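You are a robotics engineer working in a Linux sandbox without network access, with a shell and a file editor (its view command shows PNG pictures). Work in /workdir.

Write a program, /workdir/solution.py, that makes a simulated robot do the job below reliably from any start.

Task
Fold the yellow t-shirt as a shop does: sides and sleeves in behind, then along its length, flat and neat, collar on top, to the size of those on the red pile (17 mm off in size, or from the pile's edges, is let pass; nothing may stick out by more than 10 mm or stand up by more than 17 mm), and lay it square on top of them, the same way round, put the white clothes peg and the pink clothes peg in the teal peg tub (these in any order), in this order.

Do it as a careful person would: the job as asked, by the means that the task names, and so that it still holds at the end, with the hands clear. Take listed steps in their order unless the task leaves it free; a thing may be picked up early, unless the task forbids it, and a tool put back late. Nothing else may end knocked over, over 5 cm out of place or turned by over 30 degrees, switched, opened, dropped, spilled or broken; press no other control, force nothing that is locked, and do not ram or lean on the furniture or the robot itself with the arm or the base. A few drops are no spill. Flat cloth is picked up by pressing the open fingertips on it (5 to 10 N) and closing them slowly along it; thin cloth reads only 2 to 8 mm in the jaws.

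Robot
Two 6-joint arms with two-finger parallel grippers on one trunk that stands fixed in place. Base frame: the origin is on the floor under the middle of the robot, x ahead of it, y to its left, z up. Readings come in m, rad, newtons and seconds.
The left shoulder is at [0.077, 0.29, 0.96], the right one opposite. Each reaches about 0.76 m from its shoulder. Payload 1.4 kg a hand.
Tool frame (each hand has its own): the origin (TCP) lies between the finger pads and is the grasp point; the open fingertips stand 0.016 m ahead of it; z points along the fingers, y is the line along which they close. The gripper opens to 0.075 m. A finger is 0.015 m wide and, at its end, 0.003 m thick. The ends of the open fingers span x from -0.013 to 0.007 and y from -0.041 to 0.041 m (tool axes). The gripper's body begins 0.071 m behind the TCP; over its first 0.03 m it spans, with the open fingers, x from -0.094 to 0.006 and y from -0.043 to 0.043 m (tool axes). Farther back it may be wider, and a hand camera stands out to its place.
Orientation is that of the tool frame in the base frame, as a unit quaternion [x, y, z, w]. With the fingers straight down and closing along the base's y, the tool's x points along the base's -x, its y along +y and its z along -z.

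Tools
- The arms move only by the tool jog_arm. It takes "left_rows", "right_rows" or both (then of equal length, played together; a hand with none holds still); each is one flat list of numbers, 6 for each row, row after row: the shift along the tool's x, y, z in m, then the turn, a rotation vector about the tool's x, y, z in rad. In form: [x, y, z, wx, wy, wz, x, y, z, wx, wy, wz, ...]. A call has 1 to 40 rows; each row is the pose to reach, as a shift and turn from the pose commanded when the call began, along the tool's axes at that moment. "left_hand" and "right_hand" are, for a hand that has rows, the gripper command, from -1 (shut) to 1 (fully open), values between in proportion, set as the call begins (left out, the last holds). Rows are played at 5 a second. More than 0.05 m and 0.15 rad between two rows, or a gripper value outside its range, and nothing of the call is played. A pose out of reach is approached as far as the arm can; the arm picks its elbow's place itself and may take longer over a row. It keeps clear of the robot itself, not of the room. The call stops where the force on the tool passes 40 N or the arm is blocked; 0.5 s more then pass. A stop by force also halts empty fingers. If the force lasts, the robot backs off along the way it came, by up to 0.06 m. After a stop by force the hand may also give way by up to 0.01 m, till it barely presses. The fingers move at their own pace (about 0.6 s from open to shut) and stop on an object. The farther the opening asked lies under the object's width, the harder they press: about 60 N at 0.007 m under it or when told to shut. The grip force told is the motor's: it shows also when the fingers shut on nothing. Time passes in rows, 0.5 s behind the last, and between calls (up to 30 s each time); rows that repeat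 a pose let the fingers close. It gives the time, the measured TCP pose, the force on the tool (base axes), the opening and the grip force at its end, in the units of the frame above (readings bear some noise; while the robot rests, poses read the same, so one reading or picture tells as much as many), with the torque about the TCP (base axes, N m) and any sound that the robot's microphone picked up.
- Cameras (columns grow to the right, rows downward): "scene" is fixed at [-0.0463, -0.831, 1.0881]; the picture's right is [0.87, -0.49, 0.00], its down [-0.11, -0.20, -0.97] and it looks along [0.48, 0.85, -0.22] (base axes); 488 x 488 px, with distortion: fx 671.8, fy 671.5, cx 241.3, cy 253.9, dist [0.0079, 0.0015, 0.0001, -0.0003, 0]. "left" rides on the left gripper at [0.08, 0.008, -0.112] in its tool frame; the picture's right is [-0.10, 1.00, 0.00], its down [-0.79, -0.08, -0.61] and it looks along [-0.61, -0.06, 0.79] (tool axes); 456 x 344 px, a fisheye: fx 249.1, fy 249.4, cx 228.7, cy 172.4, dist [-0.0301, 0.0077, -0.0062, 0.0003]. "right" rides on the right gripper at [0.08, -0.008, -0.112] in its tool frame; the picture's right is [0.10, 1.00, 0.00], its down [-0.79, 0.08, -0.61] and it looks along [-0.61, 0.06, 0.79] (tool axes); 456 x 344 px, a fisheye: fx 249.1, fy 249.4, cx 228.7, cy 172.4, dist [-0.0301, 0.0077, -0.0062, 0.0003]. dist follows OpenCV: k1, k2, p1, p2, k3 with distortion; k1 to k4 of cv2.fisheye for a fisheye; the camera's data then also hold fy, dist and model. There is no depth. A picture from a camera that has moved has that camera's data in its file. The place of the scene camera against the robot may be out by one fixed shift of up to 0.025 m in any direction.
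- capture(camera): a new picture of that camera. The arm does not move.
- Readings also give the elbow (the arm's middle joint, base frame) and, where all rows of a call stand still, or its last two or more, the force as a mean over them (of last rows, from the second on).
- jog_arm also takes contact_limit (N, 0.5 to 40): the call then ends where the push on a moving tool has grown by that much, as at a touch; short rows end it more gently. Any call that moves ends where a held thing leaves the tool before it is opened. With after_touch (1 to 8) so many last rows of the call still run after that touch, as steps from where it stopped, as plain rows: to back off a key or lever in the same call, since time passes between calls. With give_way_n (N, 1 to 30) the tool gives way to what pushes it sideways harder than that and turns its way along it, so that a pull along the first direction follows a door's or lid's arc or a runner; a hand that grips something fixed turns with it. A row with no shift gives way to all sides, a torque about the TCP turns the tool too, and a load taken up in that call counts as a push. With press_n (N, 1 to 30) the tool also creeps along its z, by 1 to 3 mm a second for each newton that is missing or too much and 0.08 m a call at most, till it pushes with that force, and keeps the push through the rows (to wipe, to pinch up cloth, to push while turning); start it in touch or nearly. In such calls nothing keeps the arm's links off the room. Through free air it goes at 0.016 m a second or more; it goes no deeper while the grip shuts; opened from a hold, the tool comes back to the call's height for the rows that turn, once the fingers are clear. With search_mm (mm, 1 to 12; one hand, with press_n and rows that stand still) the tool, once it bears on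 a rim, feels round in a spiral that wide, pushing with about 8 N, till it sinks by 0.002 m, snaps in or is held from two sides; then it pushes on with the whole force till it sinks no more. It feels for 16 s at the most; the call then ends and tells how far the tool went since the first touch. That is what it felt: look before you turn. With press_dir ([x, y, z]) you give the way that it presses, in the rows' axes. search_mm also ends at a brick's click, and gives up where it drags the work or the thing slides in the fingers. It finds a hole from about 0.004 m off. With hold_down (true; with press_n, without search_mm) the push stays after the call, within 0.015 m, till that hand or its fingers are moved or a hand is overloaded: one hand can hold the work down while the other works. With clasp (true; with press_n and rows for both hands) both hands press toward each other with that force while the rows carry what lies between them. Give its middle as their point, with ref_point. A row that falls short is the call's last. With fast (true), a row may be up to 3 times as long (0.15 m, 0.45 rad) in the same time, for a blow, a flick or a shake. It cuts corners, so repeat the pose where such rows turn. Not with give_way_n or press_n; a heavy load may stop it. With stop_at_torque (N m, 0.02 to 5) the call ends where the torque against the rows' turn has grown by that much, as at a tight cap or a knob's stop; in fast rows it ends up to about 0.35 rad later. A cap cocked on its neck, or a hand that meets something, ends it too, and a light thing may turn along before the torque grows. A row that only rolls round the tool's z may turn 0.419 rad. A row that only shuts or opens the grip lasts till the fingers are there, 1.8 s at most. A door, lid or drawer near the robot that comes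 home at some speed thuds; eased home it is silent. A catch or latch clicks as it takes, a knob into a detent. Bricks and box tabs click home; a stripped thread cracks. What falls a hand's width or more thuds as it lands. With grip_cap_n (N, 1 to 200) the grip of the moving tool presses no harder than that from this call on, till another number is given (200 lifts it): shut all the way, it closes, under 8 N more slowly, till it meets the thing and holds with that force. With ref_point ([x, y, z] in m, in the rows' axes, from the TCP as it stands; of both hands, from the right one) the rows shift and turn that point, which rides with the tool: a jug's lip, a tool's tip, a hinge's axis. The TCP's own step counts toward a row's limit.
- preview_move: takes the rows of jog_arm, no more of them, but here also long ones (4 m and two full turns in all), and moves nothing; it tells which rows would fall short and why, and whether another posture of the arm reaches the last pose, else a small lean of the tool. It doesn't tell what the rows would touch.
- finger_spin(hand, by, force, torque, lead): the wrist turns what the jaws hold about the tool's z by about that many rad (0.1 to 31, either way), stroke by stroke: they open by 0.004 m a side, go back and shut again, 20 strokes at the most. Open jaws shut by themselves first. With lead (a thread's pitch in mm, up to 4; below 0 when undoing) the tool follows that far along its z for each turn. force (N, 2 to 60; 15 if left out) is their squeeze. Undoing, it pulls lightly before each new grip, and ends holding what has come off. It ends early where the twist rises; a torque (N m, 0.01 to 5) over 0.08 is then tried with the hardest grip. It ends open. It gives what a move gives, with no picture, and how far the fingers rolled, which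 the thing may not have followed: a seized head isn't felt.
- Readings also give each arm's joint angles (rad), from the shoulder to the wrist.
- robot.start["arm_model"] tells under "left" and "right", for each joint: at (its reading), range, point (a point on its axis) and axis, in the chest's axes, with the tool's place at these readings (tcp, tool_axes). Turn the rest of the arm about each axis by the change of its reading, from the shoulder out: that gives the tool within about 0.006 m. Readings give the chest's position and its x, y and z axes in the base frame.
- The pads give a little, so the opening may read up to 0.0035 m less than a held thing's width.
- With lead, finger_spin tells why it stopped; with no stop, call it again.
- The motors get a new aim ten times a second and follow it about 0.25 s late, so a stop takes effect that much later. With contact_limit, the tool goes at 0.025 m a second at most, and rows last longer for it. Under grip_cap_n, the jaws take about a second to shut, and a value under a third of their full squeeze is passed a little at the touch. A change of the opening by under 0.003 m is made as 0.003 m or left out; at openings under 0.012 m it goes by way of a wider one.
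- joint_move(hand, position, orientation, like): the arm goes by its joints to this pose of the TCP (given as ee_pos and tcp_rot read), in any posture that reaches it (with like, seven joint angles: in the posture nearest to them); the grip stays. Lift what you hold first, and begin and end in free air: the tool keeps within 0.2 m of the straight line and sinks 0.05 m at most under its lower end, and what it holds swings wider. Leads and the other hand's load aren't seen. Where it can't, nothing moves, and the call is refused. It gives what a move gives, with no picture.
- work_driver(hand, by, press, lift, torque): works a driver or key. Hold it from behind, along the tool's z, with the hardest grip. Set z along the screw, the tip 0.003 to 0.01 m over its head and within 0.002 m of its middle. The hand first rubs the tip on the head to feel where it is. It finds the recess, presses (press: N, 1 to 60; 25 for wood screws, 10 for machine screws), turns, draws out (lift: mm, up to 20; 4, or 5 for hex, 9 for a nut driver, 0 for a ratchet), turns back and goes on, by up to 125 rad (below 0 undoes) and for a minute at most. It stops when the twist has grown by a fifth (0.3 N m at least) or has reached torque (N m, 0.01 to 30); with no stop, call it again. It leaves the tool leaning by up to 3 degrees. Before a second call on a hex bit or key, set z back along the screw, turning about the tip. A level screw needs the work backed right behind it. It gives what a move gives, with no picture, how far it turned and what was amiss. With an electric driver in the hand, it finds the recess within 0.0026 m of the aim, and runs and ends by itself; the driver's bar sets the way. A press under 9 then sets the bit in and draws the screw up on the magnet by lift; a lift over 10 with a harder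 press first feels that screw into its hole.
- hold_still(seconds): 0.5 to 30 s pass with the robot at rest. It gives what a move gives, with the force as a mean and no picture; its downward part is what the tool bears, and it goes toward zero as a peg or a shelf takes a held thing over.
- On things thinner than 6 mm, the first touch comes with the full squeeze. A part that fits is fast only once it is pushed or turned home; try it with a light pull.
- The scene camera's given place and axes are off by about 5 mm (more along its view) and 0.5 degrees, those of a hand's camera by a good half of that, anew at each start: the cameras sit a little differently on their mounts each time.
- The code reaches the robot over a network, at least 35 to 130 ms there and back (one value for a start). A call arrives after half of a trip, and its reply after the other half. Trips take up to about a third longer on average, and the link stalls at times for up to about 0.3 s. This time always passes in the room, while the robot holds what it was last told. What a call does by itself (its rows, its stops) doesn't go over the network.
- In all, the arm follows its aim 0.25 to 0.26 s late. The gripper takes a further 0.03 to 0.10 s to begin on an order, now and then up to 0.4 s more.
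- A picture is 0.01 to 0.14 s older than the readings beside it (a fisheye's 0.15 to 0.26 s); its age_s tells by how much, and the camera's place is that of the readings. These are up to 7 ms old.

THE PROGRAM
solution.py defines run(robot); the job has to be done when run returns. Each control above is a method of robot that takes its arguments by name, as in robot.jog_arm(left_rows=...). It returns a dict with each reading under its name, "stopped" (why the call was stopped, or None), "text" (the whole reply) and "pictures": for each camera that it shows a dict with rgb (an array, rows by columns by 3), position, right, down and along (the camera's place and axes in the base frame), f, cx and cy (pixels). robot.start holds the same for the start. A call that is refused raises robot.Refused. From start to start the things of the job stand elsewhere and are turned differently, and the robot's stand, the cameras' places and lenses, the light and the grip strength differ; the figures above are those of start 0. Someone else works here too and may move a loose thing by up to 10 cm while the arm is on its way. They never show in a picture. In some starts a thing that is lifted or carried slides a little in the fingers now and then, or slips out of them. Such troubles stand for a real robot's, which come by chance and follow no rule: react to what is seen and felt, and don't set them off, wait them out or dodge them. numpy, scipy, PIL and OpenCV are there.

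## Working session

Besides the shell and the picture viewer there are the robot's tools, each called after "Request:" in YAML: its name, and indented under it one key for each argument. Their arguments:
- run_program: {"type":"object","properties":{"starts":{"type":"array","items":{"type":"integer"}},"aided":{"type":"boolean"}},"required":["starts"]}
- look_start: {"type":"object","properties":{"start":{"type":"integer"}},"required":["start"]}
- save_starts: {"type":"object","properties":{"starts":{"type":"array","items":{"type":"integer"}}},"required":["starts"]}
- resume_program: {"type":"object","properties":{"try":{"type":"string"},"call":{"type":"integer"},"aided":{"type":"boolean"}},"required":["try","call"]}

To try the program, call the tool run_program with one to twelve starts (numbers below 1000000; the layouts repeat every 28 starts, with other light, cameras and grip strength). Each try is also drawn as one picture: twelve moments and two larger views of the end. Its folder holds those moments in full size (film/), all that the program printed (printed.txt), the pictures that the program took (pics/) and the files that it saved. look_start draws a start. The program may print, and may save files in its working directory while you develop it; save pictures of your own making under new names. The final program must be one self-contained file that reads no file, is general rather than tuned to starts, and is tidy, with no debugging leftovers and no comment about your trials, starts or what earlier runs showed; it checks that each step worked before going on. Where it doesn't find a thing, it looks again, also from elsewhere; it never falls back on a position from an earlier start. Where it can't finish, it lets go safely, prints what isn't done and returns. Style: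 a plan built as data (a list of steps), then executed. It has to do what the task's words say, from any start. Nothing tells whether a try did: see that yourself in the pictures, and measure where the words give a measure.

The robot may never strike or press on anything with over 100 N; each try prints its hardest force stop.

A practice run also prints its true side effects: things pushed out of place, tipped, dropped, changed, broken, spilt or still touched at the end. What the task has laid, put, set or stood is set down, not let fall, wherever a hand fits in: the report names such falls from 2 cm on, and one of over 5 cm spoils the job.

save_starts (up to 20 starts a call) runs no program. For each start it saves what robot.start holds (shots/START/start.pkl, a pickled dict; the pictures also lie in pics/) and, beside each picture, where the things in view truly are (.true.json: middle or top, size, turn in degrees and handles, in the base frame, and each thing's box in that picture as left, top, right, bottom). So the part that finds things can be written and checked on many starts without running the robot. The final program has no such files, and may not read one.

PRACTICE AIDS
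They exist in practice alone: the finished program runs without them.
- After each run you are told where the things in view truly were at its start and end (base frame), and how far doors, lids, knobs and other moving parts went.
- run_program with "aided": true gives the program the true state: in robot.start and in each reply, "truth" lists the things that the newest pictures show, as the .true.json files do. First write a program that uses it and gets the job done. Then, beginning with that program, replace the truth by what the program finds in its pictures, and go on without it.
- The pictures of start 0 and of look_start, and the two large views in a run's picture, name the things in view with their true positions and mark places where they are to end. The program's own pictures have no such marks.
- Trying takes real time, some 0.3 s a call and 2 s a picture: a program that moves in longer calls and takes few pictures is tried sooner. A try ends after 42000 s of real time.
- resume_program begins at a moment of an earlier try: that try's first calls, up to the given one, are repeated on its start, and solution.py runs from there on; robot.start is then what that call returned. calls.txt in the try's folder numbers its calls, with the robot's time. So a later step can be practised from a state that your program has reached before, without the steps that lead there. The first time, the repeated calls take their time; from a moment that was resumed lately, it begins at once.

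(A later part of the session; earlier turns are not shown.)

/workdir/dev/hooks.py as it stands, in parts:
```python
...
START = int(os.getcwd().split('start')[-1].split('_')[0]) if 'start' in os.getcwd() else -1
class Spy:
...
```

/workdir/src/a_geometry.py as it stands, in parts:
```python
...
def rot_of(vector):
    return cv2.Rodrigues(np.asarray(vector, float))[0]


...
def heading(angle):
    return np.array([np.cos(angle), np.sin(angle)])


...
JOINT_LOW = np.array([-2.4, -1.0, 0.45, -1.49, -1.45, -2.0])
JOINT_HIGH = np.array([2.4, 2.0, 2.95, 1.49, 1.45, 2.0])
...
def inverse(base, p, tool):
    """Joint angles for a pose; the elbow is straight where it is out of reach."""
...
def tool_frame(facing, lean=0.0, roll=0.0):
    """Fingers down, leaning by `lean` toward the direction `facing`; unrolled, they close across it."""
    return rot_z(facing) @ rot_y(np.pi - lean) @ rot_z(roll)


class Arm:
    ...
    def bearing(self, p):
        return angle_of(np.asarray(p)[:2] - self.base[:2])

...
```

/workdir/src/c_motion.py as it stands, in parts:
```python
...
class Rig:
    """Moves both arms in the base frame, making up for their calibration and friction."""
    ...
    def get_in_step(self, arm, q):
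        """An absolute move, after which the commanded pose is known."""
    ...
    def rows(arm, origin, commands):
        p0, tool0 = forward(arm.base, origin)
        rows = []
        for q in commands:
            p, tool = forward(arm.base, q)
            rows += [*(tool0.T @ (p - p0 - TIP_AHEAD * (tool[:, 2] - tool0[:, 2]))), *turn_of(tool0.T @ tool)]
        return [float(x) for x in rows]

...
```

```bash
cd /workdir && cat src/e_planner.py src/f_shapes.py dev/hooks.py dev/xlib.py dev/x9.py dev/build.sh dev/show.sh dev/off.py
```

```text
# ---------------------------------------------------------------- planning the arms' postures

BALLS = np.array([0.02, 0.03, 0.03, 0.05, 0.038, 0.016, 0.016, 0.04, 0.038, 0.045, 0.04, 0.04, 0.05])
TRANSIT_ROWS, HOVER_HEIGHTS = 6, (0.085, 0.05, 0.025, 0.01)
PINCH_ROW = TRANSIT_ROWS + len(HOVER_HEIGHTS)


def bodies(base, q):
    """For many postures at once: the fingertips, the tool's y and z axes, and the centres of the arm's BALLS."""
    swing, lift, bend, tilt, yaw, roll = np.moveaxis(q[..., None], -2, 0)
    out = np.concatenate([np.cos(swing), np.sin(swing), 0 * swing], -1)
    side = out[..., [1, 0, 2]] * [-1, 1, 0]

    def ray(angle):
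        return np.sin(angle) * out + np.cos(angle) * UP

    elbow = base + SHOULDER * out + UPPER_ARM * ray(lift)
    knuckle = elbow + FOREARM * ray(lift + bend + FOREARM_BEND)
    back, ahead, under = -ray(lift + bend), ray(lift + bend + tilt), ray(lift + bend + tilt + np.pi / 2)
    wrist = knuckle + WRIST * ahead
    across, z = np.cos(yaw) * side + np.sin(yaw) * ahead, np.cos(yaw) * ahead - np.sin(yaw) * side
    x, y = np.cos(roll) * under + np.sin(roll) * across, np.cos(roll) * across - np.sin(roll) * under
    tip = wrist + TIP[0] * x + TIP[2] * z
    roots = tip - 0.03 * x - 0.07 * z
    return tip, y, z, np.stack([
        tip - 0.008 * x - 0.035 * z, roots + 0.033 * y, roots - 0.033 * y, wrist + 0.082 * z, wrist + 0.04 * z,
        tip + 0.08 * x - 0.13 * z, tip + 0.035 * x - 0.13 * z, wrist, wrist - 0.045 * under, knuckle,
        knuckle + 0.08 * back, knuckle + 0.16 * back, knuckle + 0.24 * back], -2)


class Block:
    """An upright box that the arms keep clear of."""

    def __init__(self, centre, turn, half, top):
        self.centre, self.turn, self.half, self.top = np.asarray(centre, float), turn, np.asarray(half, float), top

    def beyond(self, places):
        return abs((np.asarray(places)[..., :2] - self.centre) @ rot_z(self.turn)[:2, :2]) - self.half

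    def gap(self, places):
        """Signed distance of places (x, y) or points (x, y, z)."""
        over = self.beyond(places)
        if np.shape(places)[-1] == 3:
            over = np.concatenate([over, places[..., 2:] - self.top], -1)
        return norm(np.maximum(over, 0)) + np.minimum(over.max(-1), 0)


TRUNK = [Block((0.0, 0.0), 0.0, (0.125, 0.44), 0.895), Block((0.0, 0.0), 0.0, (0.03, 0.03), 2.0)]


class Way:
    """Where a hand's fingertips are to be row by row, the direction in which they close, and where they point.

    `twist` and `tilt` say by what angle the closing and the pointing may comfortably be off.
    """

    def __init__(self, places, closing=0.0, twist=9.0, pointing=-UP, tilt=0.8):
        self.places = np.array(places, float)
        count = len(self.places)
        self.closing, self.twist, self.tilt = (np.broadcast_to(v, count).astype(float) for v in (closing, twist, tilt))
        self.pointing = np.broadcast_to(pointing, (count, 3))

    def with_approach(self):
        first = np.r_[np.zeros(PINCH_ROW, int), :len(self.places)]
        way = Way(*(v[first] for v in (self.places, self.closing, self.twist, self.pointing, self.tilt)))
        way.places[:PINCH_ROW, 2] += np.r_[[0.15] * TRANSIT_ROWS, HOVER_HEIGHTS]
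        way.twist[:TRANSIT_ROWS] = way.tilt[:TRANSIT_ROWS] = 9.0
        return way


class Course:
    """Joint tracks along the hands' ways that keep within the joints' ranges and clear of everything.

    With `pinch`, they begin with an approach that sets both fingertips level on each way's first place.
    """

    def __init__(self, ways, blocks, pinch):
        self.arms, self.blocks, self.pinch = list(ways), blocks, pinch
        self.ways = [way.with_approach() if pinch else way for way in ways.values()]
        rows = np.arange(len(self.ways[0].places))[:, None]
        self.bound = (rows >= TRANSIT_ROWS) | (not pinch)
        self.touch = (rows == PINCH_ROW) & pinch
        self.start = np.concatenate([arm.aim + arm.joint_error(arm.aim) for arm in self.arms])
        guesses = itertools.product(*(self.guesses(arm, way) for arm, way in zip(self.arms, self.ways)))
        rough = min((self.improve(np.hstack(guess), 7) for guess in guesses), key=lambda result: result[0])
        self.cost, q = self.improve(rough[1], 25)
        self.fault = abs(self.strains(q)[0]).max()
        self.sound = self.fault < 4
        self.tracks = {arm: np.array([row - arm.joint_error(row) for row in q[:, 6 * i:6 * i + 6]])
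                       for i, arm in enumerate(self.arms)}

    def guesses(self, arm, way):
        bearings = np.unwrap([arm.bearing(p) for p in way.places])
        rolls = np.unwrap(bearings + np.pi / 2 - way.closing, period=np.pi) * (way.twist.min() < 3)
        wanted = (rolls.max() + rolls.min()) / 2 if self.pinch else rolls[0] - arm.aim[5]
        rolls -= np.pi * np.round(wanted / np.pi)
        other = rolls - np.pi * np.sign(rolls.mean() + 1e-9)
        leans = np.clip((arm.distance(way.places) - 0.42) * 3, 0, 1.3) + 3 * np.maximum(way.places[:, 2] - 0.95, 0)
        for option in [rolls] + [other] * bool(self.pinch and abs(other).max() < 2.4):
            q = np.array([inverse(arm.base, p, tool_frame(bearing, min(lean, 1.7), roll))
                          for p, bearing, lean, roll in zip(way.places, bearings, leans, np.clip(option, -1.9, 1.9))])
            if self.pinch:
                q[:TRANSIT_ROWS] = np.linspace(arm.aim, q[0], TRANSIT_ROWS + 1)[1:]
            yield np.clip(q, JOINT_LOW + 0.1, JOINT_HIGH)

    def strains(self, q):
        """What must hold and what is only wished for, each scaled so that 1 is slight."""
        musts, wishes, balls = [], [], []
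        for i, (arm, way) in enumerate(zip(self.arms, self.ways)):
            joints = q[..., 6 * i:6 * i + 6]
            tip, y, z, centres = bodies(arm.base + arm.error[22:25], joints)
            balls.append(centres)
            read = joints - arm.error[:6]
            gaps = np.min([block.gap(centres[..., 1:10, :]) for block in self.blocks], 0)
            gaps = np.minimum(gaps, centres[..., 1:10, 2] - TABLE)
            gaps = np.minimum(gaps, norm(centres[..., 1:10, :] - arm.base) - 0.06) - BALLS[1:10]
            musts += [(tip - way.places) * self.bound / 0.001, np.maximum(0.012 - gaps, 0) / 0.002,
                      np.maximum(TABLE + 0.1 - tip[..., 2:], 0) * ~self.bound / 0.005,
                      (read - np.clip(read, JOINT_LOW, JOINT_HIGH)) / 0.005, y[..., 2:] * self.touch / 0.015,
                      np.maximum(z[..., 2:] + 0.76, 0) * self.touch / 0.01,
                      np.maximum(0.85 - read[..., 2:3], 0) * self.touch / 0.06]
            astray = y[..., 0] * np.sin(way.closing) - y[..., 1] * np.cos(way.closing)
            wishes += [np.stack([astray, 0.5 * y[..., 2]], -1) / way.twist[:, None],
                       (z - way.pointing) / way.tilt[:, None], np.maximum(1.2 - read[..., 2:3], 0) / 0.35]
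        if len(balls) == 2:
            gaps = norm(balls[0][..., None, :] - balls[1][..., None, :, :]) - BALLS - BALLS[:, None]
            musts.append(np.maximum(0.02 - gaps.min(-1), 0) / 0.003)
        return np.concatenate(musts, -1), np.concatenate(wishes, -1)

    def improve(self, q, rounds):
        """Damped Gauss-Newton on the strains and on the tracks' roughness."""
        count, width = q.shape
        stiffness, damping = 0.2**-2, 30.0

        def cost_of(track):
            steps = np.diff(track, axis=0, prepend=self.start[None])
            return sum((part**2).sum() for part in self.strains(track)) + stiffness * (steps**2).sum()

        cost = cost_of(q)
        for _ in range(rounds):
            strain = np.concatenate(self.strains(q + 1e-5 * np.eye(width + 1, width, -1)[:, None]), -1)
            change = ((strain[1:] - strain[0]) * 1e5).transpose(1, 0, 2)
            steps = np.diff(q, axis=0, prepend=self.start[None], append=q[-1:])
            slope = (change @ strain[0][..., None])[..., 0] - stiffness * np.diff(steps, axis=0)
            squares, bands = change @ change.transpose(0, 2, 1), np.zeros((width + 1, count, width))
            for k in range(width):
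                bands[k, :, :width - k] = np.diagonal(squares, k, 1, 2)
            bands[width] = -stiffness
            diagonal = bands[0] + stiffness * np.r_[[2] * (count - 1), 1][:, None]
            for _ in range(6):
                bands[0] = diagonal + damping
                trial = q - solveh_banded(bands.reshape(width + 1, -1), slope.ravel(), lower=True).reshape(q.shape)
                gain = cost - cost_of(trial)
                damping *= 0.4 if gain > 0 else 8
                if gain > 0:
                    q, cost = trial, cost - gain
                    break
            if gain < 0.02:
                break
        return cost, q


# ---------------------------------------------------------------- outlines and patterns

class Line:
    """Evenly spaced points along a line, with the normals to its right."""

    def __init__(self, corners, step=0.004):
        corners = np.asarray(corners, float)
        along = np.r_[0, np.cumsum(norm(np.diff(corners, axis=0)))]
        marks = np.linspace(0, along[-1], max(int(along[-1] / step), 1) + 1)
        knots = np.array([np.interp(marks, along, column) for column in corners.T]).T
        self.points, self.normals = (knots[1:] + knots[:-1]) / 2, unit(np.diff(knots, axis=0))[:, ::-1] * [1, -1]

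    def __add__(self, other):
        joined = copy.copy(self)
        joined.points, joined.normals = np.r_[self.points, other.points], np.r_[self.normals, other.normals]
        return joined


class Frame:
    """Where a pattern lies on the table."""

    def __init__(self, origin, turn):
        self.origin, self.turn = np.asarray(origin, float), turn
        self.across, self.up = self.axes = rot_z(turn)[:2, :2].T

    def __call__(self, *local):
        return self.origin + np.squeeze(local) @ self.axes

    def local(self, places):
        return (places - self.origin) @ self.axes.T


class Outline:
    """The rim of the largest patch of a mask."""

    def __init__(self, mask, grid):
        contours = cv2.findContours(mask.astype(np.uint8), cv2.RETR_EXTERNAL, cv2.CHAIN_APPROX_NONE)[0]
        contour = max(contours, key=cv2.contourArea)
        self.grid, self.area = grid, cv2.contourArea(contour) * grid.cell**2
        self.mask = cv2.drawContours(np.zeros(mask.shape, np.uint8), [contour], 0, 1, -1)
        rim = ndimage.gaussian_filter1d(grid.places(contour[:, 0]), 0.002 / grid.cell, axis=0, mode="wrap")
        line = Line(np.r_[rim, rim[:1]], 0.002)
        self.normals = unit(ndimage.gaussian_filter1d(line.normals, 1.5, axis=0, mode="wrap"))
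        self.points = line.points + self.normals * grid.cell / 2
        self.centre = centroid(self.points)
        self.tree = cKDTree(np.c_[self.points, 0.008 * self.normals])

    def misses(self, pattern, frame):
        """For each point of the placed pattern, how far off the rim is in place and direction, and its index."""
        return self.tree.query(np.c_[frame(pattern.points), 0.008 * pattern.normals @ frame.axes])

    def agreement(self, pattern, frame, tolerance=0.005):
        return np.exp(-0.5 * (self.misses(pattern, frame)[0] / tolerance)**2).mean()

    def refine(self, pattern, frame, reach=0.015):
        for scale in np.geomspace(reach, 0.004, 8):
            misses, nearest = self.misses(pattern, frame)
            points, normals = frame(pattern.points), pattern.normals @ frame.axes
            pivot = points.mean(0)
            rows = np.c_[normals, (left_of((points - pivot).T).T * normals).sum(1)]
            weighted = rows.T / (1 + (misses / scale)**2)**2
            step = np.linalg.solve(weighted @ rows + np.diag([0.3, 0.3, 0.003]),
                                   weighted @ ((self.points[nearest] - points) * normals).sum(1))
            frame = Frame(pivot + step[:2] + rot_z(step[2])[:2, :2] @ (frame.origin - pivot), frame.turn + step[2])
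        return frame

    def find(self, pattern, count=8):
        """The frames in which the pattern fits best, best first."""
        points, normals, peaks = self.points[::2], self.normals[::2], []
        pivot = pattern.points.mean(0)
        for turn in np.arange(0, 2 * np.pi, 0.1):
            frame = Frame((0, 0), turn)
            i, j = np.nonzero(normals @ (pattern.normals @ frame.axes).T > 0.95)
            votes, xs, ys = np.histogram2d(*(points[i] - frame(pattern.points - pivot)[j] - self.centre).T,
                                           np.arange(-0.4, 0.4, 0.008))
            votes = cv2.GaussianBlur(votes, (0, 0), 1)
            x, y = np.unravel_index(votes.argmax(), votes.shape)
            peaks.append((votes.max(), Frame(self.centre + [xs[x] + 0.004, ys[y] + 0.004] - frame(pivot), turn)))
        frames = [self.refine(pattern, frame) for _, frame in sorted(peaks, key=lambda peak: -peak[0])[:count]]
        return sorted(frames, key=lambda frame: -self.agreement(pattern, frame))


def mirrored(corners):
    return [(-x, y) for x, y in corners[::-1]]


def both_sides(corners):
    return {1: Line(corners), -1: Line(mirrored(corners))}


# The flat shirt: x runs across it and y up from the middle of its hem.
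HALF_BODY, ARMPIT, NECK_PEAK = 0.159, 0.258, (0.051, 0.437)
SHOULDER_END, CUFF = (0.137, 0.394), [(0.195, 0.240), (0.240, 0.311)]
HALF_COLLAR = [(0.075, 0.421), (0.060, 0.427), NECK_PEAK, (0.036, 0.429), (0.02, 0.425), (0.0, 0.423)]
COLLAR = Line(HALF_COLLAR + mirrored(HALF_COLLAR))
SLOPES = both_sides([SHOULDER_END, HALF_COLLAR[0]])
SLEEVES = both_sides([(HALF_BODY, ARMPIT), *CUFF, (0.21, 0.343), (0.173, 0.373), SHOULDER_END])
SIDES = both_sides([(HALF_BODY, 0.0), (HALF_BODY, ARMPIT - 0.02)])
HEMS = both_sides([(0.0, 0.0), (HALF_BODY, 0.0)])
YOKE = COLLAR + SLOPES[1] + SLOPES[-1]
BODY = YOKE + SIDES[1] + SIDES[-1] + HEMS[1] + HEMS[-1]


import os, time, pickle
START = int(os.getcwd().split('start')[-1].split('_')[0]) if 'start' in os.getcwd() else -1
class Spy:
    def __init__(s, robot):
        s.r = robot; s.start = robot.start; s.Refused = robot.Refused; s.calls = 0
        if 'arm_model' not in s.start or s.start.get('time_s', 1) > 0:
            s.start = robot.hold_still(seconds=.5); s.start['pictures'] = {c: robot.capture(camera=c)['pictures'][c] for c in ('left', 'right')}; s.calls = 3
        s.last = s.start; s.truth = {}; s.t0 = time.time(); s.f = open('log.txt', 'w'); s.see(robot.start)
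    def see(s, r):
        for t in r.get('truth', [])[::-1]:
            if 'centre' in t: s.truth[t['name']] = t
    def log(s, *a):
        print('[%.0f|%.0f|c%d]' % (time.time() - s.t0, s.last['time_s'], s.calls), *[np.round(x, 4 if isinstance(x, float) else 3).tolist() if isinstance(x, (np.ndarray, float)) else x for x in a], file=s.f, flush=True)
    def __getattr__(s, n):
        def f(**k):
            r = getattr(s.r, n)(**k); s.see(r); s.calls += 1
            if 'time_s' in r:
                s.last = r
                extra = [l for l in r['text'].split('\n') if not l.startswith(('left_', 'right_', 'chest', 'time_s', 'stops so')) and 'joints allow' not in l]
                if extra or r['stopped']: s.log('   !!', n, r['stopped'], extra)
            return r
        return f
def save(name, img): cv2.imwrite(name + '.png', np.clip(img[..., ::-1], 0, 255).astype(np.uint8))
def through(stations, step):
    stations = {a: np.array(s, float) for a, s in stations.items()}
    lengths = np.max([norm(np.diff(s[:, :3], axis=0)) for s in stations.values()], axis=0) + 1e-6
    along = np.r_[0, np.cumsum(lengths / step)]
    marks = np.linspace(0, along[-1], int(np.ceil(along[-1])) + 1)
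    return {a: np.array([np.interp(marks, along, c) for c in s.T]).T + np.eye(s.shape[1])[2] * TABLE for a, s in stations.items()}
class X:
    def __init__(s, robot):
        s.spy = Spy(robot); s.L = s.spy.log; s.rig = Rig(s.spy); s.sv = Survey(s.rig); s.n = 0; cal = '/workdir/dev/cal/%d.pkl' % START
        if s.spy.calls and os.path.exists(cal):
            s.rig.left.error, s.rig.right.error, s.sv.table, s.sv.places, s.sv.fit, T = pickle.load(open(cal, 'rb')); s.spy.truth = {**T, **s.spy.truth}
            for a in s.rig.arms: s.rig.get_in_step(a, a.read.copy())
        else:
            s.sv.run(); T = dict(s.spy.truth); pickle.dump((s.rig.left.error, s.rig.right.error, s.sv.table, s.sv.places, s.sv.fit, T), open(cal, 'wb'))
        s.store = []; s.blocks = list(TRUNK)
        if T:
            A = np.array([T[k]['centre'][:2] for k in ('white clothes peg', 'pink clothes peg', 'teal peg tub')]); B = np.array([s.sv.places[k] for k in ('white peg', 'pink peg', 'tub')])
            s.turn = np.mean([a.error[0] for a in s.rig.arms]); s.shift = (B - A @ rot_z(s.turn)[:2, :2].T).mean(0)
            s.blocks += [Block(s.sv.places['pile'], np.radians(T['folded red t-shirt']['yaw']), (.1, .12), .782), Block(s.sv.places['tub'], 0, (.06, .06), .78)]
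    def keys(s):
        t = s.spy.truth['yellow t-shirt']; return np.array(t['own_corners'] + [t['neck'], t['centre']]) @ rot_z(s.turn).T + np.r_[s.shift, -TABLE]
    def look(s, centre=None, half=.27, count=3, arm=None, stereo=False):
        rig = s.rig; arm = arm or rig.left; rig.rest(rig.other(arm))
        c = s.keys()[5, :2] if centre is None else np.array(centre)
        pts = Grid(c, half, half / 7).all_places().reshape(-1, 2); pts = pts[norm(pts - c) < half * 1.15]
        views = rig.look_at(arm, pts, count); g = Grid(c, half + .04, (half + .04) / 250); img, _ = top_view(views, g, .005 + .045 * (s.blocks[2].gap(c) < 0))
        s.mask = Colours(img).shirt; s.grid = g; s.o = Outline(ndimage.binary_opening(s.mask), g); K = s.keys(); s.n += 1; t = s.spy.truth['yellow t-shirt']
        s.store.append(dict(views=[(v.arm.side, v.rgb, v.position, v.axes, v.shut) for v in views], K=K, c=c)); pickle.dump(s.store, open('looks.pkl', 'wb'))
        for i, k in enumerate(K[:5]):
            u = tuple(g.pixels(k).astype(int)); cv2.circle(img, u, 3, (255, 0, 0), -1); cv2.putText(img, 'hHsSn'[i], u, 0, .6, (255, 0, 0), 1)
        P = g.all_places()[ndimage.binary_opening(s.mask, iterations=2)]; size = sorted(cv2.minAreaRect(np.float32(P * 1000))[1])
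        cv2.putText(img, '%d/%d %.2f h%.0f %.0fx%.0f' % (START, s.n, t['lies_open'], 1000 * (t['top_z'] - TABLE), *size), (5, 20), 0, .7, (255, 255, 255), 2)
        if stereo:
            base = .042 * (s.blocks[2].gap(c) < 0); Q = rig.outlook_quality(arm, on_plane(P[::len(P) // 60], 0)); order = list(np.argsort(-np.log(Q + .05).sum(1))); C = rig.outlooks[arm][1]; ch = [order[0]]
            for _ in range(3): ch.append(next(i for i in order if norm(C[ch] - C[i]).min() > .09))
            V = [rig.view_from(arm, q - arm.joint_error(q)) for q in rig.outlooks[arm][0][ch]]; h, sc = height_map(V + views[:1], g, base, base + .06); h = h - base + .004
            s.store[-1]['stereo'] = [(v.arm.side, v.rgb, v.position, v.axes, v.shut) for v in V]; pickle.dump(s.store, open('looks.pkl', 'wb'))
            im = cv2.applyColorMap(np.clip(h / .05 * 255, 0, 255).astype(np.uint8), cv2.COLORMAP_JET)[..., ::-1] * ((sc > .2) & s.mask)[..., None]; im = np.ascontiguousarray(im)
            im[-12:] = cv2.applyColorMap(np.linspace(0, 255, g.size).astype(np.uint8)[None], cv2.COLORMAP_JET)[..., ::-1]
            cv2.putText(im, str(np.percentile(h[ndimage.binary_erosion(s.mask, iterations=6)] * 1000, [10, 50, 90, 99]).round()), (5, 20), 0, .7, (255, 255, 255), 2); save('look%02d_1' % s.n, im)
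        save('look%02d' % s.n, img); s.L('look', s.n, t['lies_open'], t['top_z'], K)
    def take(s, ways, opening=.03, force=7):
        rig = s.rig; c = Course(ways, s.blocks, True); s.L('course', c.cost, c.fault); rig.rest(*[a for a in rig.arms if a not in ways])
        rig.play({a: t[np.r_[:PINCH_ROW + 1, PINCH_ROW, PINCH_ROW]] for a, t in c.tracks.items()}, {a: opening for a in ways}, push=np.r_[np.zeros(PINCH_ROW + 1), force * .4, force])
        rig.grip({a: 0 for a in ways}, 2, force); s.L('pinched', [a.width for a in ways], [a.pose()[0].round(3).tolist() for a in ways])
        rig.play({a: t[PINCH_ROW + 1:] for a, t in c.tracks.items()})
    def go(s, ways):
        c = Course(ways, s.blocks, False); s.L('course', c.cost, c.fault); s.rig.play(c.tracks)
    def release(s, *arms, opening=.03):
        s.L('release', [a.width for a in arms], [a.pose()[0].round(3).tolist() for a in arms]); W = {}
        for a in arms:
            p, T = a.aimed_pose(); W[a] = Way(p + np.outer([0, .005, .02, .05, .09], unit(UP - T[:, 2])), angle_of(T[:, 1]), .2, T[:, 2], .3)
        s.rig.play(Course(W, s.blocks, False).tracks, {a: opening for a in arms})
    def ways(s, stations, step, twist=.3):
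        return {a: Way(p[:, :3], p[:, 3], twist) if p.shape[1] > 3 else Way(p) for a, p in through(stations, step).items()}
def height_map(views, grid, low=0.0, high=0.05):
    places = grid.all_places(); levels = np.arange(low - 0.006, high, 0.002)
    def blur(a, s): return cv2.GaussianBlur(a, (0, 0), s)
    prepared = []
    for view in views:
        light = np.log(view.image()[..., :2].mean(2) + 8)
        detail = blur(light, 0.7) - blur(light, 2.5)
        prepared.append((np.tanh(detail / (2 * np.median(abs(detail)) + 1e-4) / 2), ndimage.binary_erosion(view.clear(), iterations=3).astype(np.float32)))
    scores = []; w = 0.006 / grid.cell
    for level in levels:
        laid = []
        for view, (detail, clear) in zip(views, prepared):
            at = view.pixels(on_plane(places, level)).astype(np.float32)
            laid.append(cv2.remap(detail * clear, at, None, cv2.INTER_LINEAR))
        power = [blur(a * a, w) + 0.01 for a in laid]
        scores.append(sum(blur(laid[i] * laid[j], w) / np.sqrt(power[i] * power[j]) for i, j in itertools.combinations(range(len(laid)), 2)))
    scores = ndimage.gaussian_filter1d(np.array(scores), 0.7, axis=0)
    return levels[scores.argmax(0)], scores.max(0)
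def run(robot):
    x = X(robot); rig = x.rig; l, r = rig.arms; C = (.4, .22)
    HALF = COLLAR + SLOPES[-1] + SIDES[-1] + HEMS[-1] + SLEEVES[-1]
    x.look(C, .23, 3); f = x.o.find(HALF)[0]; x.L('fit', x.o.agreement(HALF, f))
    P = f.local(x.o.points); T = P[P[:, 0].argmin()] + [.014, .002]; H = P[P.sum(1).argmin()] + [.012, .014]; x.L(T, H)
    def roll(p, q, a, rise):
        d = angle_of(p - q)
        return [(*(p + (q - p) * t), h, d + a * (1 - 2 * t)) for t, h in ((0, -.003), (.03, .015), (.3, rise), (.7, rise), (1, .02))]
    m = lambda p: f(-.2 - p[0] - .015, p[1])
    x.take(x.ways({l: roll(f(H), m(H), 0, .04), r: roll(f(T), m(T), -.6, .08)}, .02, .2), .038); x.release(l, r); x.look(C, .23, 2, stereo=True)
    P = f.local(x.o.points); mid = P[(P[:, 1] > .3) & (P[:, 1] < .38), 0]; lo, hi = np.median(mid[mid < 0]) + .013, np.median(mid[mid > 0]) - .013; x.L(lo, hi)
    x.take(x.ways({a: roll(f(u, .402), f(u, -.005), 0, .14) for a, u in ((l, lo), (r, hi))}, .035, .2), .045); x.release(l, r, opening=.04); x.look((.35, .33), .16, 2, stereo=True)
    x.L(x.spy.truth['yellow t-shirt'])
#!/bin/bash
# usage: build.sh experiment.py
cd /workdir; cat src/[a-y]_*.py dev/hooks.py "$@" > solution.py; python3 -m py_compile solution.py
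#!/bin/bash
# show.sh [cols] [size]: log and looks of the newest run
cd /workdir; R=$(ls -d runs/* | tail -1); date; echo $R; grep -v ' look ' $R/log.txt | cut -c1-${3:-130}; tail -n 5 $R/printed.txt; python3 dev/sheet.py "$R/look*.png" ${1:-3} ${2:-500}
# offline access to the sources and to saved looks
import glob,pickle,os,sys
exec(''.join(open(f).read() for f in sorted(glob.glob('/workdir/src/[a-y]_*.py'))))
def save(name, img): cv2.imwrite('/workdir/pics/'+name + '.png', np.clip(img[..., ::-1], 0, 255).astype(np.uint8))
_S=pickle.load(open('/workdir/shots/0/start.pkl','rb'))
ARMS={s:Arm(s,_S) for s in ('left','right')}
def views_of(look):
    out=[]
    for t in look['views']:
        v=View(ARMS[t[0]],t[1]); v.position,v.axes,v.shut=t[2:5]; out.append(v)
    return out
def looks(run): return pickle.load(open(glob.glob('/workdir/runs/'+run+'*/looks.pkl')[0],'rb'))
```

View /workdir/start0/pics/000_scene.png

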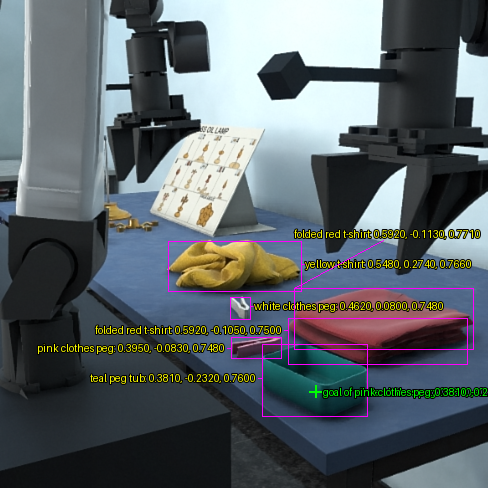

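View /workdir/pics/tmp.png

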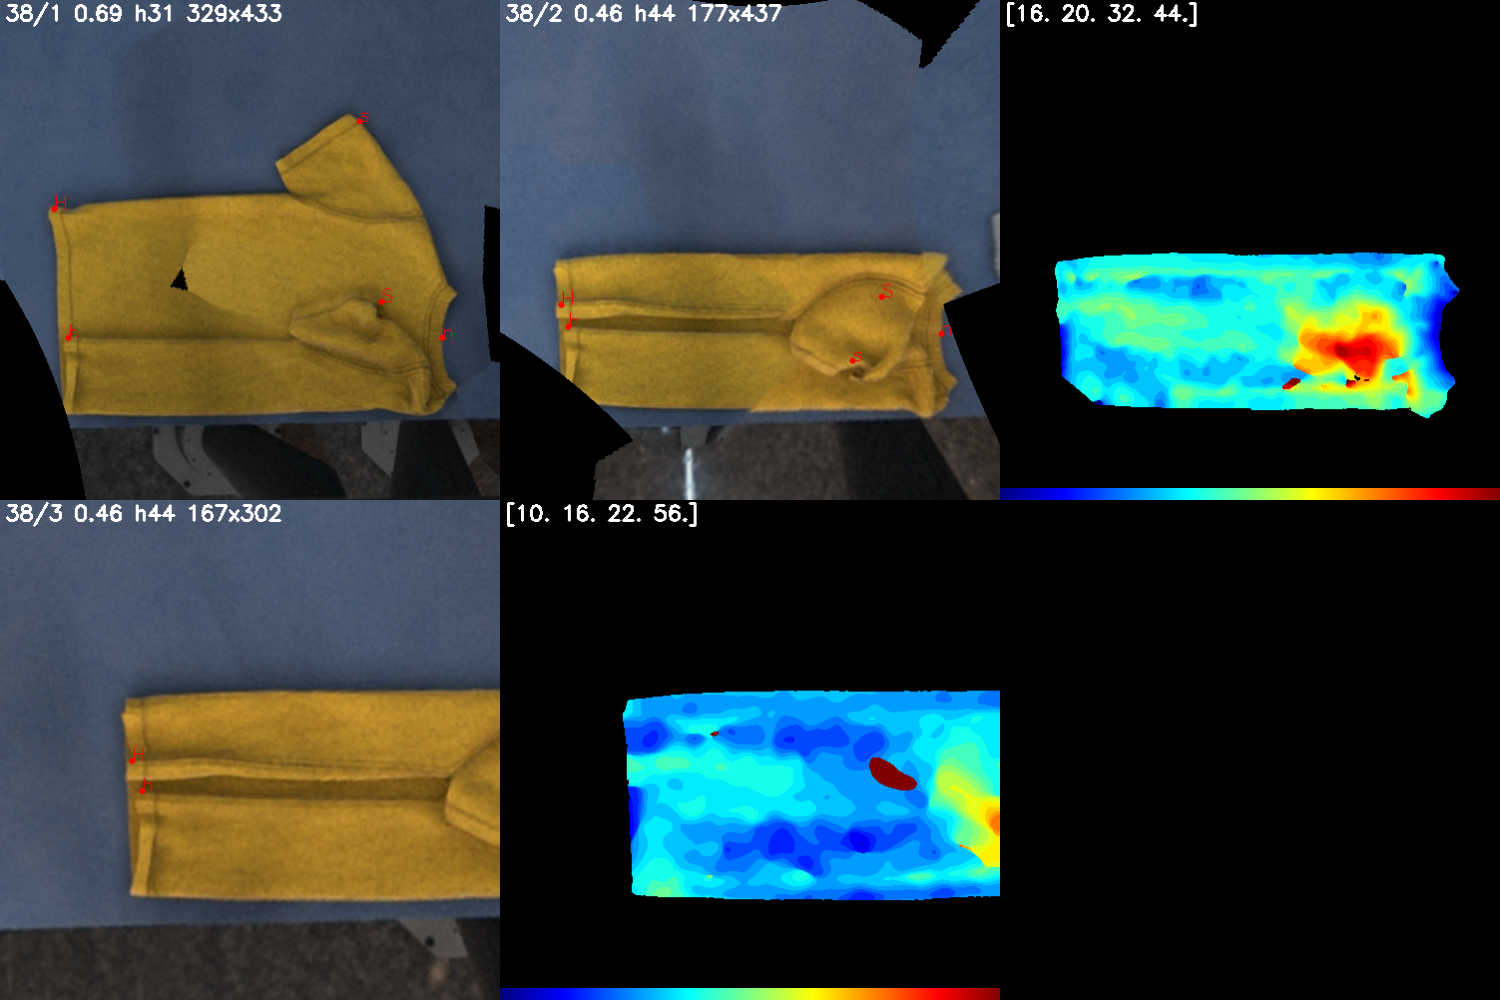

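View /workdir/pics/layouts.png

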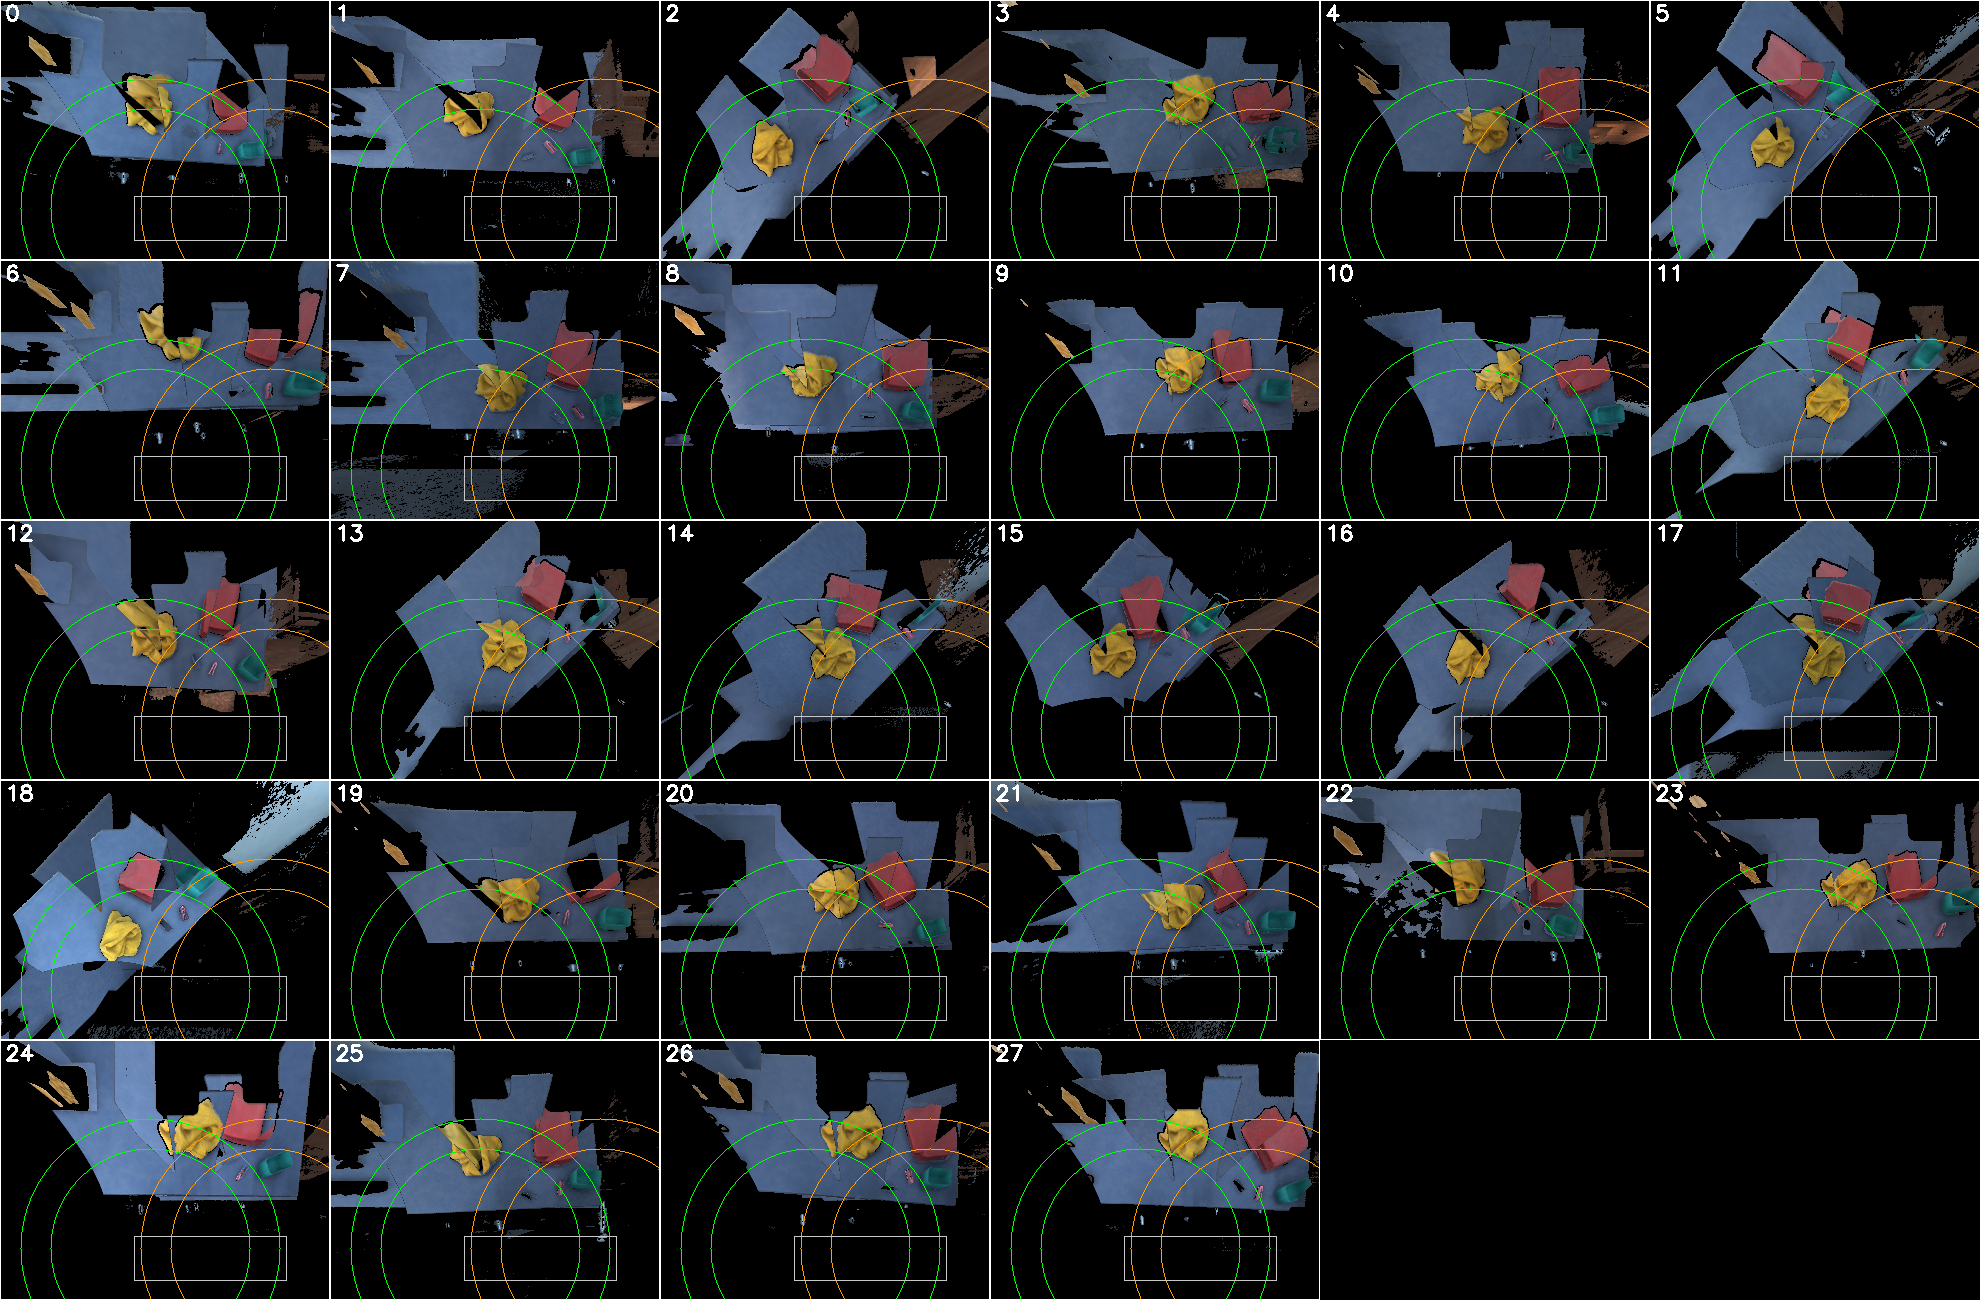

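```bash
cd /workdir && cat shots/0/pics/*scene*.true.json | python3 -c "
import json,sys
d=json.load(sys.stdin)
for t in (d if isinstance(d,list) else d.get('things',d)): print(t)
" | cut -c1-700; ls runs; ls pics
```

```text
{'name': 'yellow t-shirt', 'centre': [0.548, 0.274, 0.766], 'corners': [[0.515, 0.179, 0.771], [0.672, 0.221, 0.747], [0.544, 0.389, 0.748], [0.431, 0.271, 0.745]], 'top_z': 0.813, 'own_corners': [[0.567, 0.274, 0.741], [0.516, 0.317, 0.741], [0.483, 0.344, 0.745], [0.635, 0.227, 0.741]], 'lies_open': 0.24, 'neck': [0.51, 0.383, 0.741], 'box': [168, 241, 301, 291]}
{'name': 'white clothes peg', 'centre': [0.462, 0.08, 0.748], 'size': [0.07, 0.021, 0.016], 'yaw': -107.0, 'tilt': 0, 'foot_top_z': [0.74, 0.756], 'box': [230, 297, 250, 319]}
{'name': 'teal peg tub', 'top': [0.381, -0.232, 0.744], 'size': [0.1, 0.066], 'yaw': -80.0}
{'name': 'pink clothes peg', 'centre': [0.395, -0.083, 0.748], 'size': [0.07, 0.021, 0.016], 'yaw': -3.0, 'tilt': 0, 'foot_top_z': [0.74, 0.756], 'box': [231, 337, 281, 358]}
{'name': 'teal peg tub', 'centre': [0.381, -0.232, 0.76], 'size': [0.11, 0.075, 0.04], 'yaw': -80.0, 'tilt': 0, 'foot_top_z': [0.74, 0.78], 'box': [262, 344, 367, 416]}
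{'name': 'folded red t-shirt', 'centre': [0.592, -0.113, 0.771], 'size': [0.189, 0.229, 0.021], 'yaw': -83.0, 'tilt': 0, 'foot_top_z': [0.761, 0.782], 'box': [294, 288, 473, 349]}
{'name': 'folded red t-shirt', 'centre': [0.592, -0.105, 0.75], 'size': [0.189, 0.229, 0.021], 'yaw': -85.0, 'tilt': 0, 'foot_top_z': [0.738, 0.762], 'box': [288, 318, 467, 364]}
002_start1
004_start0
005_start0
005_start13
005_start7
005_start9
006_start10
006_start23
006_start3
007_start10
007_start122
007_start150
007_start178
007_start206
007_start234
007_start262
007_start290
007_start318
007_start38
007_start66
007_start94
008_start150
009_start38
010_start38
011_start38
012_start38
013_start38
014_start38
015_start38
all_left_0.png
all_left_12.png
all_left_24.png
all_right_0.png
all_right_12.png
all_right_24.png
all_scene_0.png
all_scene_12.png
all_scene_24.png
layouts.png
tmp.png
```

```bash
cd /workdir && cut -c1-420 runs/015_start38/log.txt | grep -v ' look '; tail -n 12 runs/015_start38/calls.txt | cut -c1-150
cat > dev/x10.py <<'EOF'
def run(robot):
    spy = Spy(robot); rig = Rig(spy); l, r = rig.arms; rng = np.random.default_rng(START); out = []
    for a in rig.arms: rig.get_in_step(a, inverse(a.base, np.array([.36, .25 * a.sign, 1.0]), tool_frame(0, .3)))
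    for n in range(260):
        kind = n % 2; call = {}; Q = {}
        while True:
            c = np.array([rng.uniform(.22, .6), rng.uniform(-.15, .2), rng.uniform(.76, 1.0)]); d = heading(rng.uniform(.2, 2.9)) * .02
            P = {l: c + np.r_[d, 0], r: c - np.r_[d, 0]} if kind == 0 else {(l, r)[n // 2 % 2]: np.array([rng.uniform(.02, .12), rng.uniform(-.15, .6) * (1, -1)[n // 2 % 2], rng.uniform(.76, 1.15)])}
            G = {a: inverse(a.base, p, rot_of(rng.normal(0, .15, 3)) @ tool_frame(a.bearing(p), rng.uniform(-.3, 1), rng.uniform(-1.8, 1.8))) for a, p in P.items()}
            if all((q > JOINT_LOW).all() and (q < JOINT_HIGH).all() for q in G.values()): break
        for a, g in G.items():
            Q[a.side] = a.aim + np.outer(np.r_[np.linspace(.08, .35, 4), np.linspace(.4, 1, 36)], g - a.aim); call[a.side + '_rows'] = rig.rows(a, a.aim, Q[a.side])
        try: t = robot.preview_move(**call)
        except robot.Refused as e: t = {'text': 'REFUSED ' + str(e)}
        out.append((Q, {a.side: a.aim for a in rig.arms}, t))
    pickle.dump(out, open('prev.pkl', 'wb'))
EOF
bash dev/build.sh dev/x10.py
```

```text
[7|405|c12] fit 0.7245
[7|405|c12] [-0.229, 0.321] [-0.138, 0.009]
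[7|405|c12] course 43.3625 0.1747
[22|410|c14] pinched [0.0028, 0.0028] [[0.427, 0.419, 0.735], [0.526, 0.113, 0.735]]
[54|414|c15] release [0.0028, 0.0028] [[0.368, 0.418, 0.759], [0.292, 0.108, 0.763]]
[80|431|c29] -0.08 0.0632
[80|431|c29] course 119.3485 1.6725
[84|439|c30]    !! jog_arm None ["right hand out of reach, approached as far as the arm can: row 16 (row 16: the arm would meet the robot's body; short by 0.026 m and 0.017 rad)"]
[90|440|c31]    !! jog_arm None ["right hand out of reach, approached as far as the arm can: row 1 (row 1: the arm would meet the robot's body; short by 0.021 m and 0.052 rad)"]
[90|440|c31] pinched [0.0, 0.0] [[0.379, 0.036, 0.74], [0.24, 0.019, 0.786]]
[96|441|c32]    !! jog_arm None ["right hand out of reach, approached as far as the arm can: row 1 (row 1: the arm would meet the robot's body; short by 0.037 m and 0.07 rad)"]
[96|441|c32] release [0.0, 0.0] [[0.38, 0.056, 0.754], [0.24, 0.019, 0.786]]
[116|456|c46] {'name': 'yellow t-shirt', 'centre': [0.317, 0.189, 0.749], 'corners': [[0.241, 0.004, 0.751], [0.382, 0.0, 0.746], [0.397, 0.415, 0.743], [0.245, 0.413, 0.744]], 'top_z': 0.784, 'own_corners': [[0.327, 0.406, 0.746], [0.351, 0.413, 0.758], [0.281, 0.099, 0.775], [0.349, 0.067, 0.749]], 'lies_open': 0.46, 'neck': [0.308, 0.002, 0.742]}
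335 447.8 s jog_arm
336 447.9 s capture
337 449.5 s jog_arm
338 449.6 s capture
339 451.3 s jog_arm
340 451.4 s capture
341 452.8 s jog_arm
342 452.9 s capture
343 454.8 s jog_arm
344 454.9 s capture
345 456.5 s jog_arm
346 456.6 s capture
```

Request:
run_program:
  starts: [0]
  aided: true

```text
start 0: the program ran to its end; ended at 18 s after 262 calls; force stops 0; side effects: none; picture: runs/016_start0/film.png
truly, at the start (base frame, m): yellow t-shirt middle [0.548, 0.274, 0.766], its own corners (two of the hem, then the upper outer ends) [[0.567, 0.274, 0.741], [0.516, 0.317, 0.741], [0.483, 0.344, 0.745], [0.635, 0.227, 0.741]], the middle of its top edge [0.51, 0.383, 0.741], 24% lying open; white clothes peg middle [0.462, 0.08, 0.748], turned -107.0 degrees; teal peg tub top [0.381, -0.232, 0.744], turned -80.0 degrees; pink clothes peg middle [0.395, -0.083, 0.748], turned -3.0 degrees; teal peg tub middle [0.381, -0.232, 0.76], turned -80.0 degrees; folded red t-shirt middle [0.592, -0.113, 0.771], turned -83.0 degrees; folded red t-shirt middle [0.592, -0.105, 0.75], turned -85.0 degrees
truly, at the end (base frame, m): yellow t-shirt middle [0.548, 0.274, 0.766], its own corners (two of the hem, then the upper outer ends) [[0.567, 0.274, 0.741], [0.516, 0.317, 0.741], [0.483, 0.344, 0.745], [0.635, 0.227, 0.741]], the middle of its top edge [0.51, 0.383, 0.741], 24% lying open; white clothes peg middle [0.462, 0.08, 0.748], turned -107.0 degrees; teal peg tub top [0.381, -0.232, 0.744], turned -80.0 degrees; pink clothes peg middle [0.395, -0.083, 0.748], turned -3.0 degrees; teal peg tub middle [0.381, -0.232, 0.76], turned -80.0 degrees; folded red t-shirt middle [0.592, -0.113, 0.771], turned -83.0 degrees; folded red t-shirt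 middle [0.592, -0.105, 0.75], turned -85.0 degrees
```

```bash
cd /workdir && cat > /tmp/a.py <<'EOF'
exec(open('/workdir/dev/off.py').read())
import re,collections
D=pickle.load(open('/workdir/runs/016_start0/prev.pkl','rb'))
for d in D[:4]: print(str(d[2])[:600])
print(collections.Counter(re.sub(r'[-\d.]+','#',re.sub(r'\d+(, \d+)+','#',d[2]['text']))[:120] for d in D).most_common(12))
EOF
python3 /tmp/a.py
```

```text
{'stopped': None, 'text': 'every row is in reach', 'every row is in reach': '', 'truth': [{'name': 'yellow t-shirt', 'centre': [0.548, 0.274, 0.766], 'corners': [[0.515, 0.179, 0.771], [0.672, 0.221, 0.747], [0.544, 0.389, 0.748], [0.431, 0.271, 0.745]], 'top_z': 0.813, 'own_corners': [[0.567, 0.274, 0.741], [0.516, 0.317, 0.741], [0.483, 0.344, 0.745], [0.635, 0.227, 0.741]], 'lies_open': 0.24, 'neck': [0.51, 0.383, 0.741]}, {'name': 'white clothes peg', 'centre': [0.462, 0.08, 0.748], 'size': [0.07, 0.021, 0.016], 'yaw': -107.0, 'tilt': 0, 'foot_top_z': [0.74, 0.756]}, {'name': 'teal peg tub
{'stopped': None, 'text': "left hand would fall short: row 24, 25, 26, 27, 28, 29, 30, 31, 32, 33, 34, 35, 36, 37, 38, 39, 40 (row 24: the arm would meet the robot's body; short by 0.007 m and 0.052 rad; no clear posture reaches the last pose from here)", 'left hand would fall short': "row 24, 25, 26, 27, 28, 29, 30, 31, 32, 33, 34, 35, 36, 37, 38, 39, 40 (row 24: the arm would meet the robot's body; short by 0.007 m and 0.052 rad; no clear posture reaches the last pose from here)", 'truth': [{'name': 'yellow t-shirt', 'centre': [0.548, 0.274, 0.766], 'corners': [[0.515, 0.179, 0.771], [0.672,
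{'stopped': None, 'text': 'every row is in reach', 'every row is in reach': '', 'truth': [{'name': 'yellow t-shirt', 'centre': [0.548, 0.274, 0.766], 'corners': [[0.515, 0.179, 0.771], [0.672, 0.221, 0.747], [0.544, 0.389, 0.748], [0.431, 0.271, 0.745]], 'top_z': 0.813, 'own_corners': [[0.567, 0.274, 0.741], [0.516, 0.317, 0.741], [0.483, 0.344, 0.745], [0.635, 0.227, 0.741]], 'lies_open': 0.24, 'neck': [0.51, 0.383, 0.741]}, {'name': 'white clothes peg', 'centre': [0.462, 0.08, 0.748], 'size': [0.07, 0.021, 0.016], 'yaw': -107.0, 'tilt': 0, 'foot_top_z': [0.74, 0.756]}, {'name': 'teal peg tub
{'stopped': None, 'text': "right hand would fall short: row 39, 40 (row 39: the arm would meet the robot's body; short by 0.007 m and 0.052 rad; no clear posture reaches the last pose from here; it does with the tool turned by [0.209, 0.471, 0.052] rad about the base axes)", 'right hand would fall short': "row 39, 40 (row 39: the arm would meet the robot's body; short by 0.007 m and 0.052 rad; no clear posture reaches the last pose from here; it does with the tool turned by [0.209, 0.471, 0.052] rad about the base axes)", 'truth': [{'name': 'yellow t-shirt', 'centre': [0.548, 0.274, 0.766], 'c
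[('every row is in reach', 153), ("left hand would fall short: row # (row #: the arm would meet the robot's body; short by # m and # rad; no clear posture ", 34), ("right hand would fall short: row # (row #: the arm would meet the robot's body; short by # m and # rad; no clear posture", 29), ('left hand would fall short: row # (row #: the arm would meet the other arm; short by # m and # rad; another posture of t', 26), ('right hand would fall short: row # (row #: the arm would meet the other arm; short by # m and # rad; another posture of ', 15), ('left hand would fall short: row # (row #: the arm would meet the other arm; short by # m and # rad; no clear posture rea', 2), ('right hand would fall short: row # (row #: the arm would meet the other arm; short by # m and # rad; no clear posture re', 1)]
```

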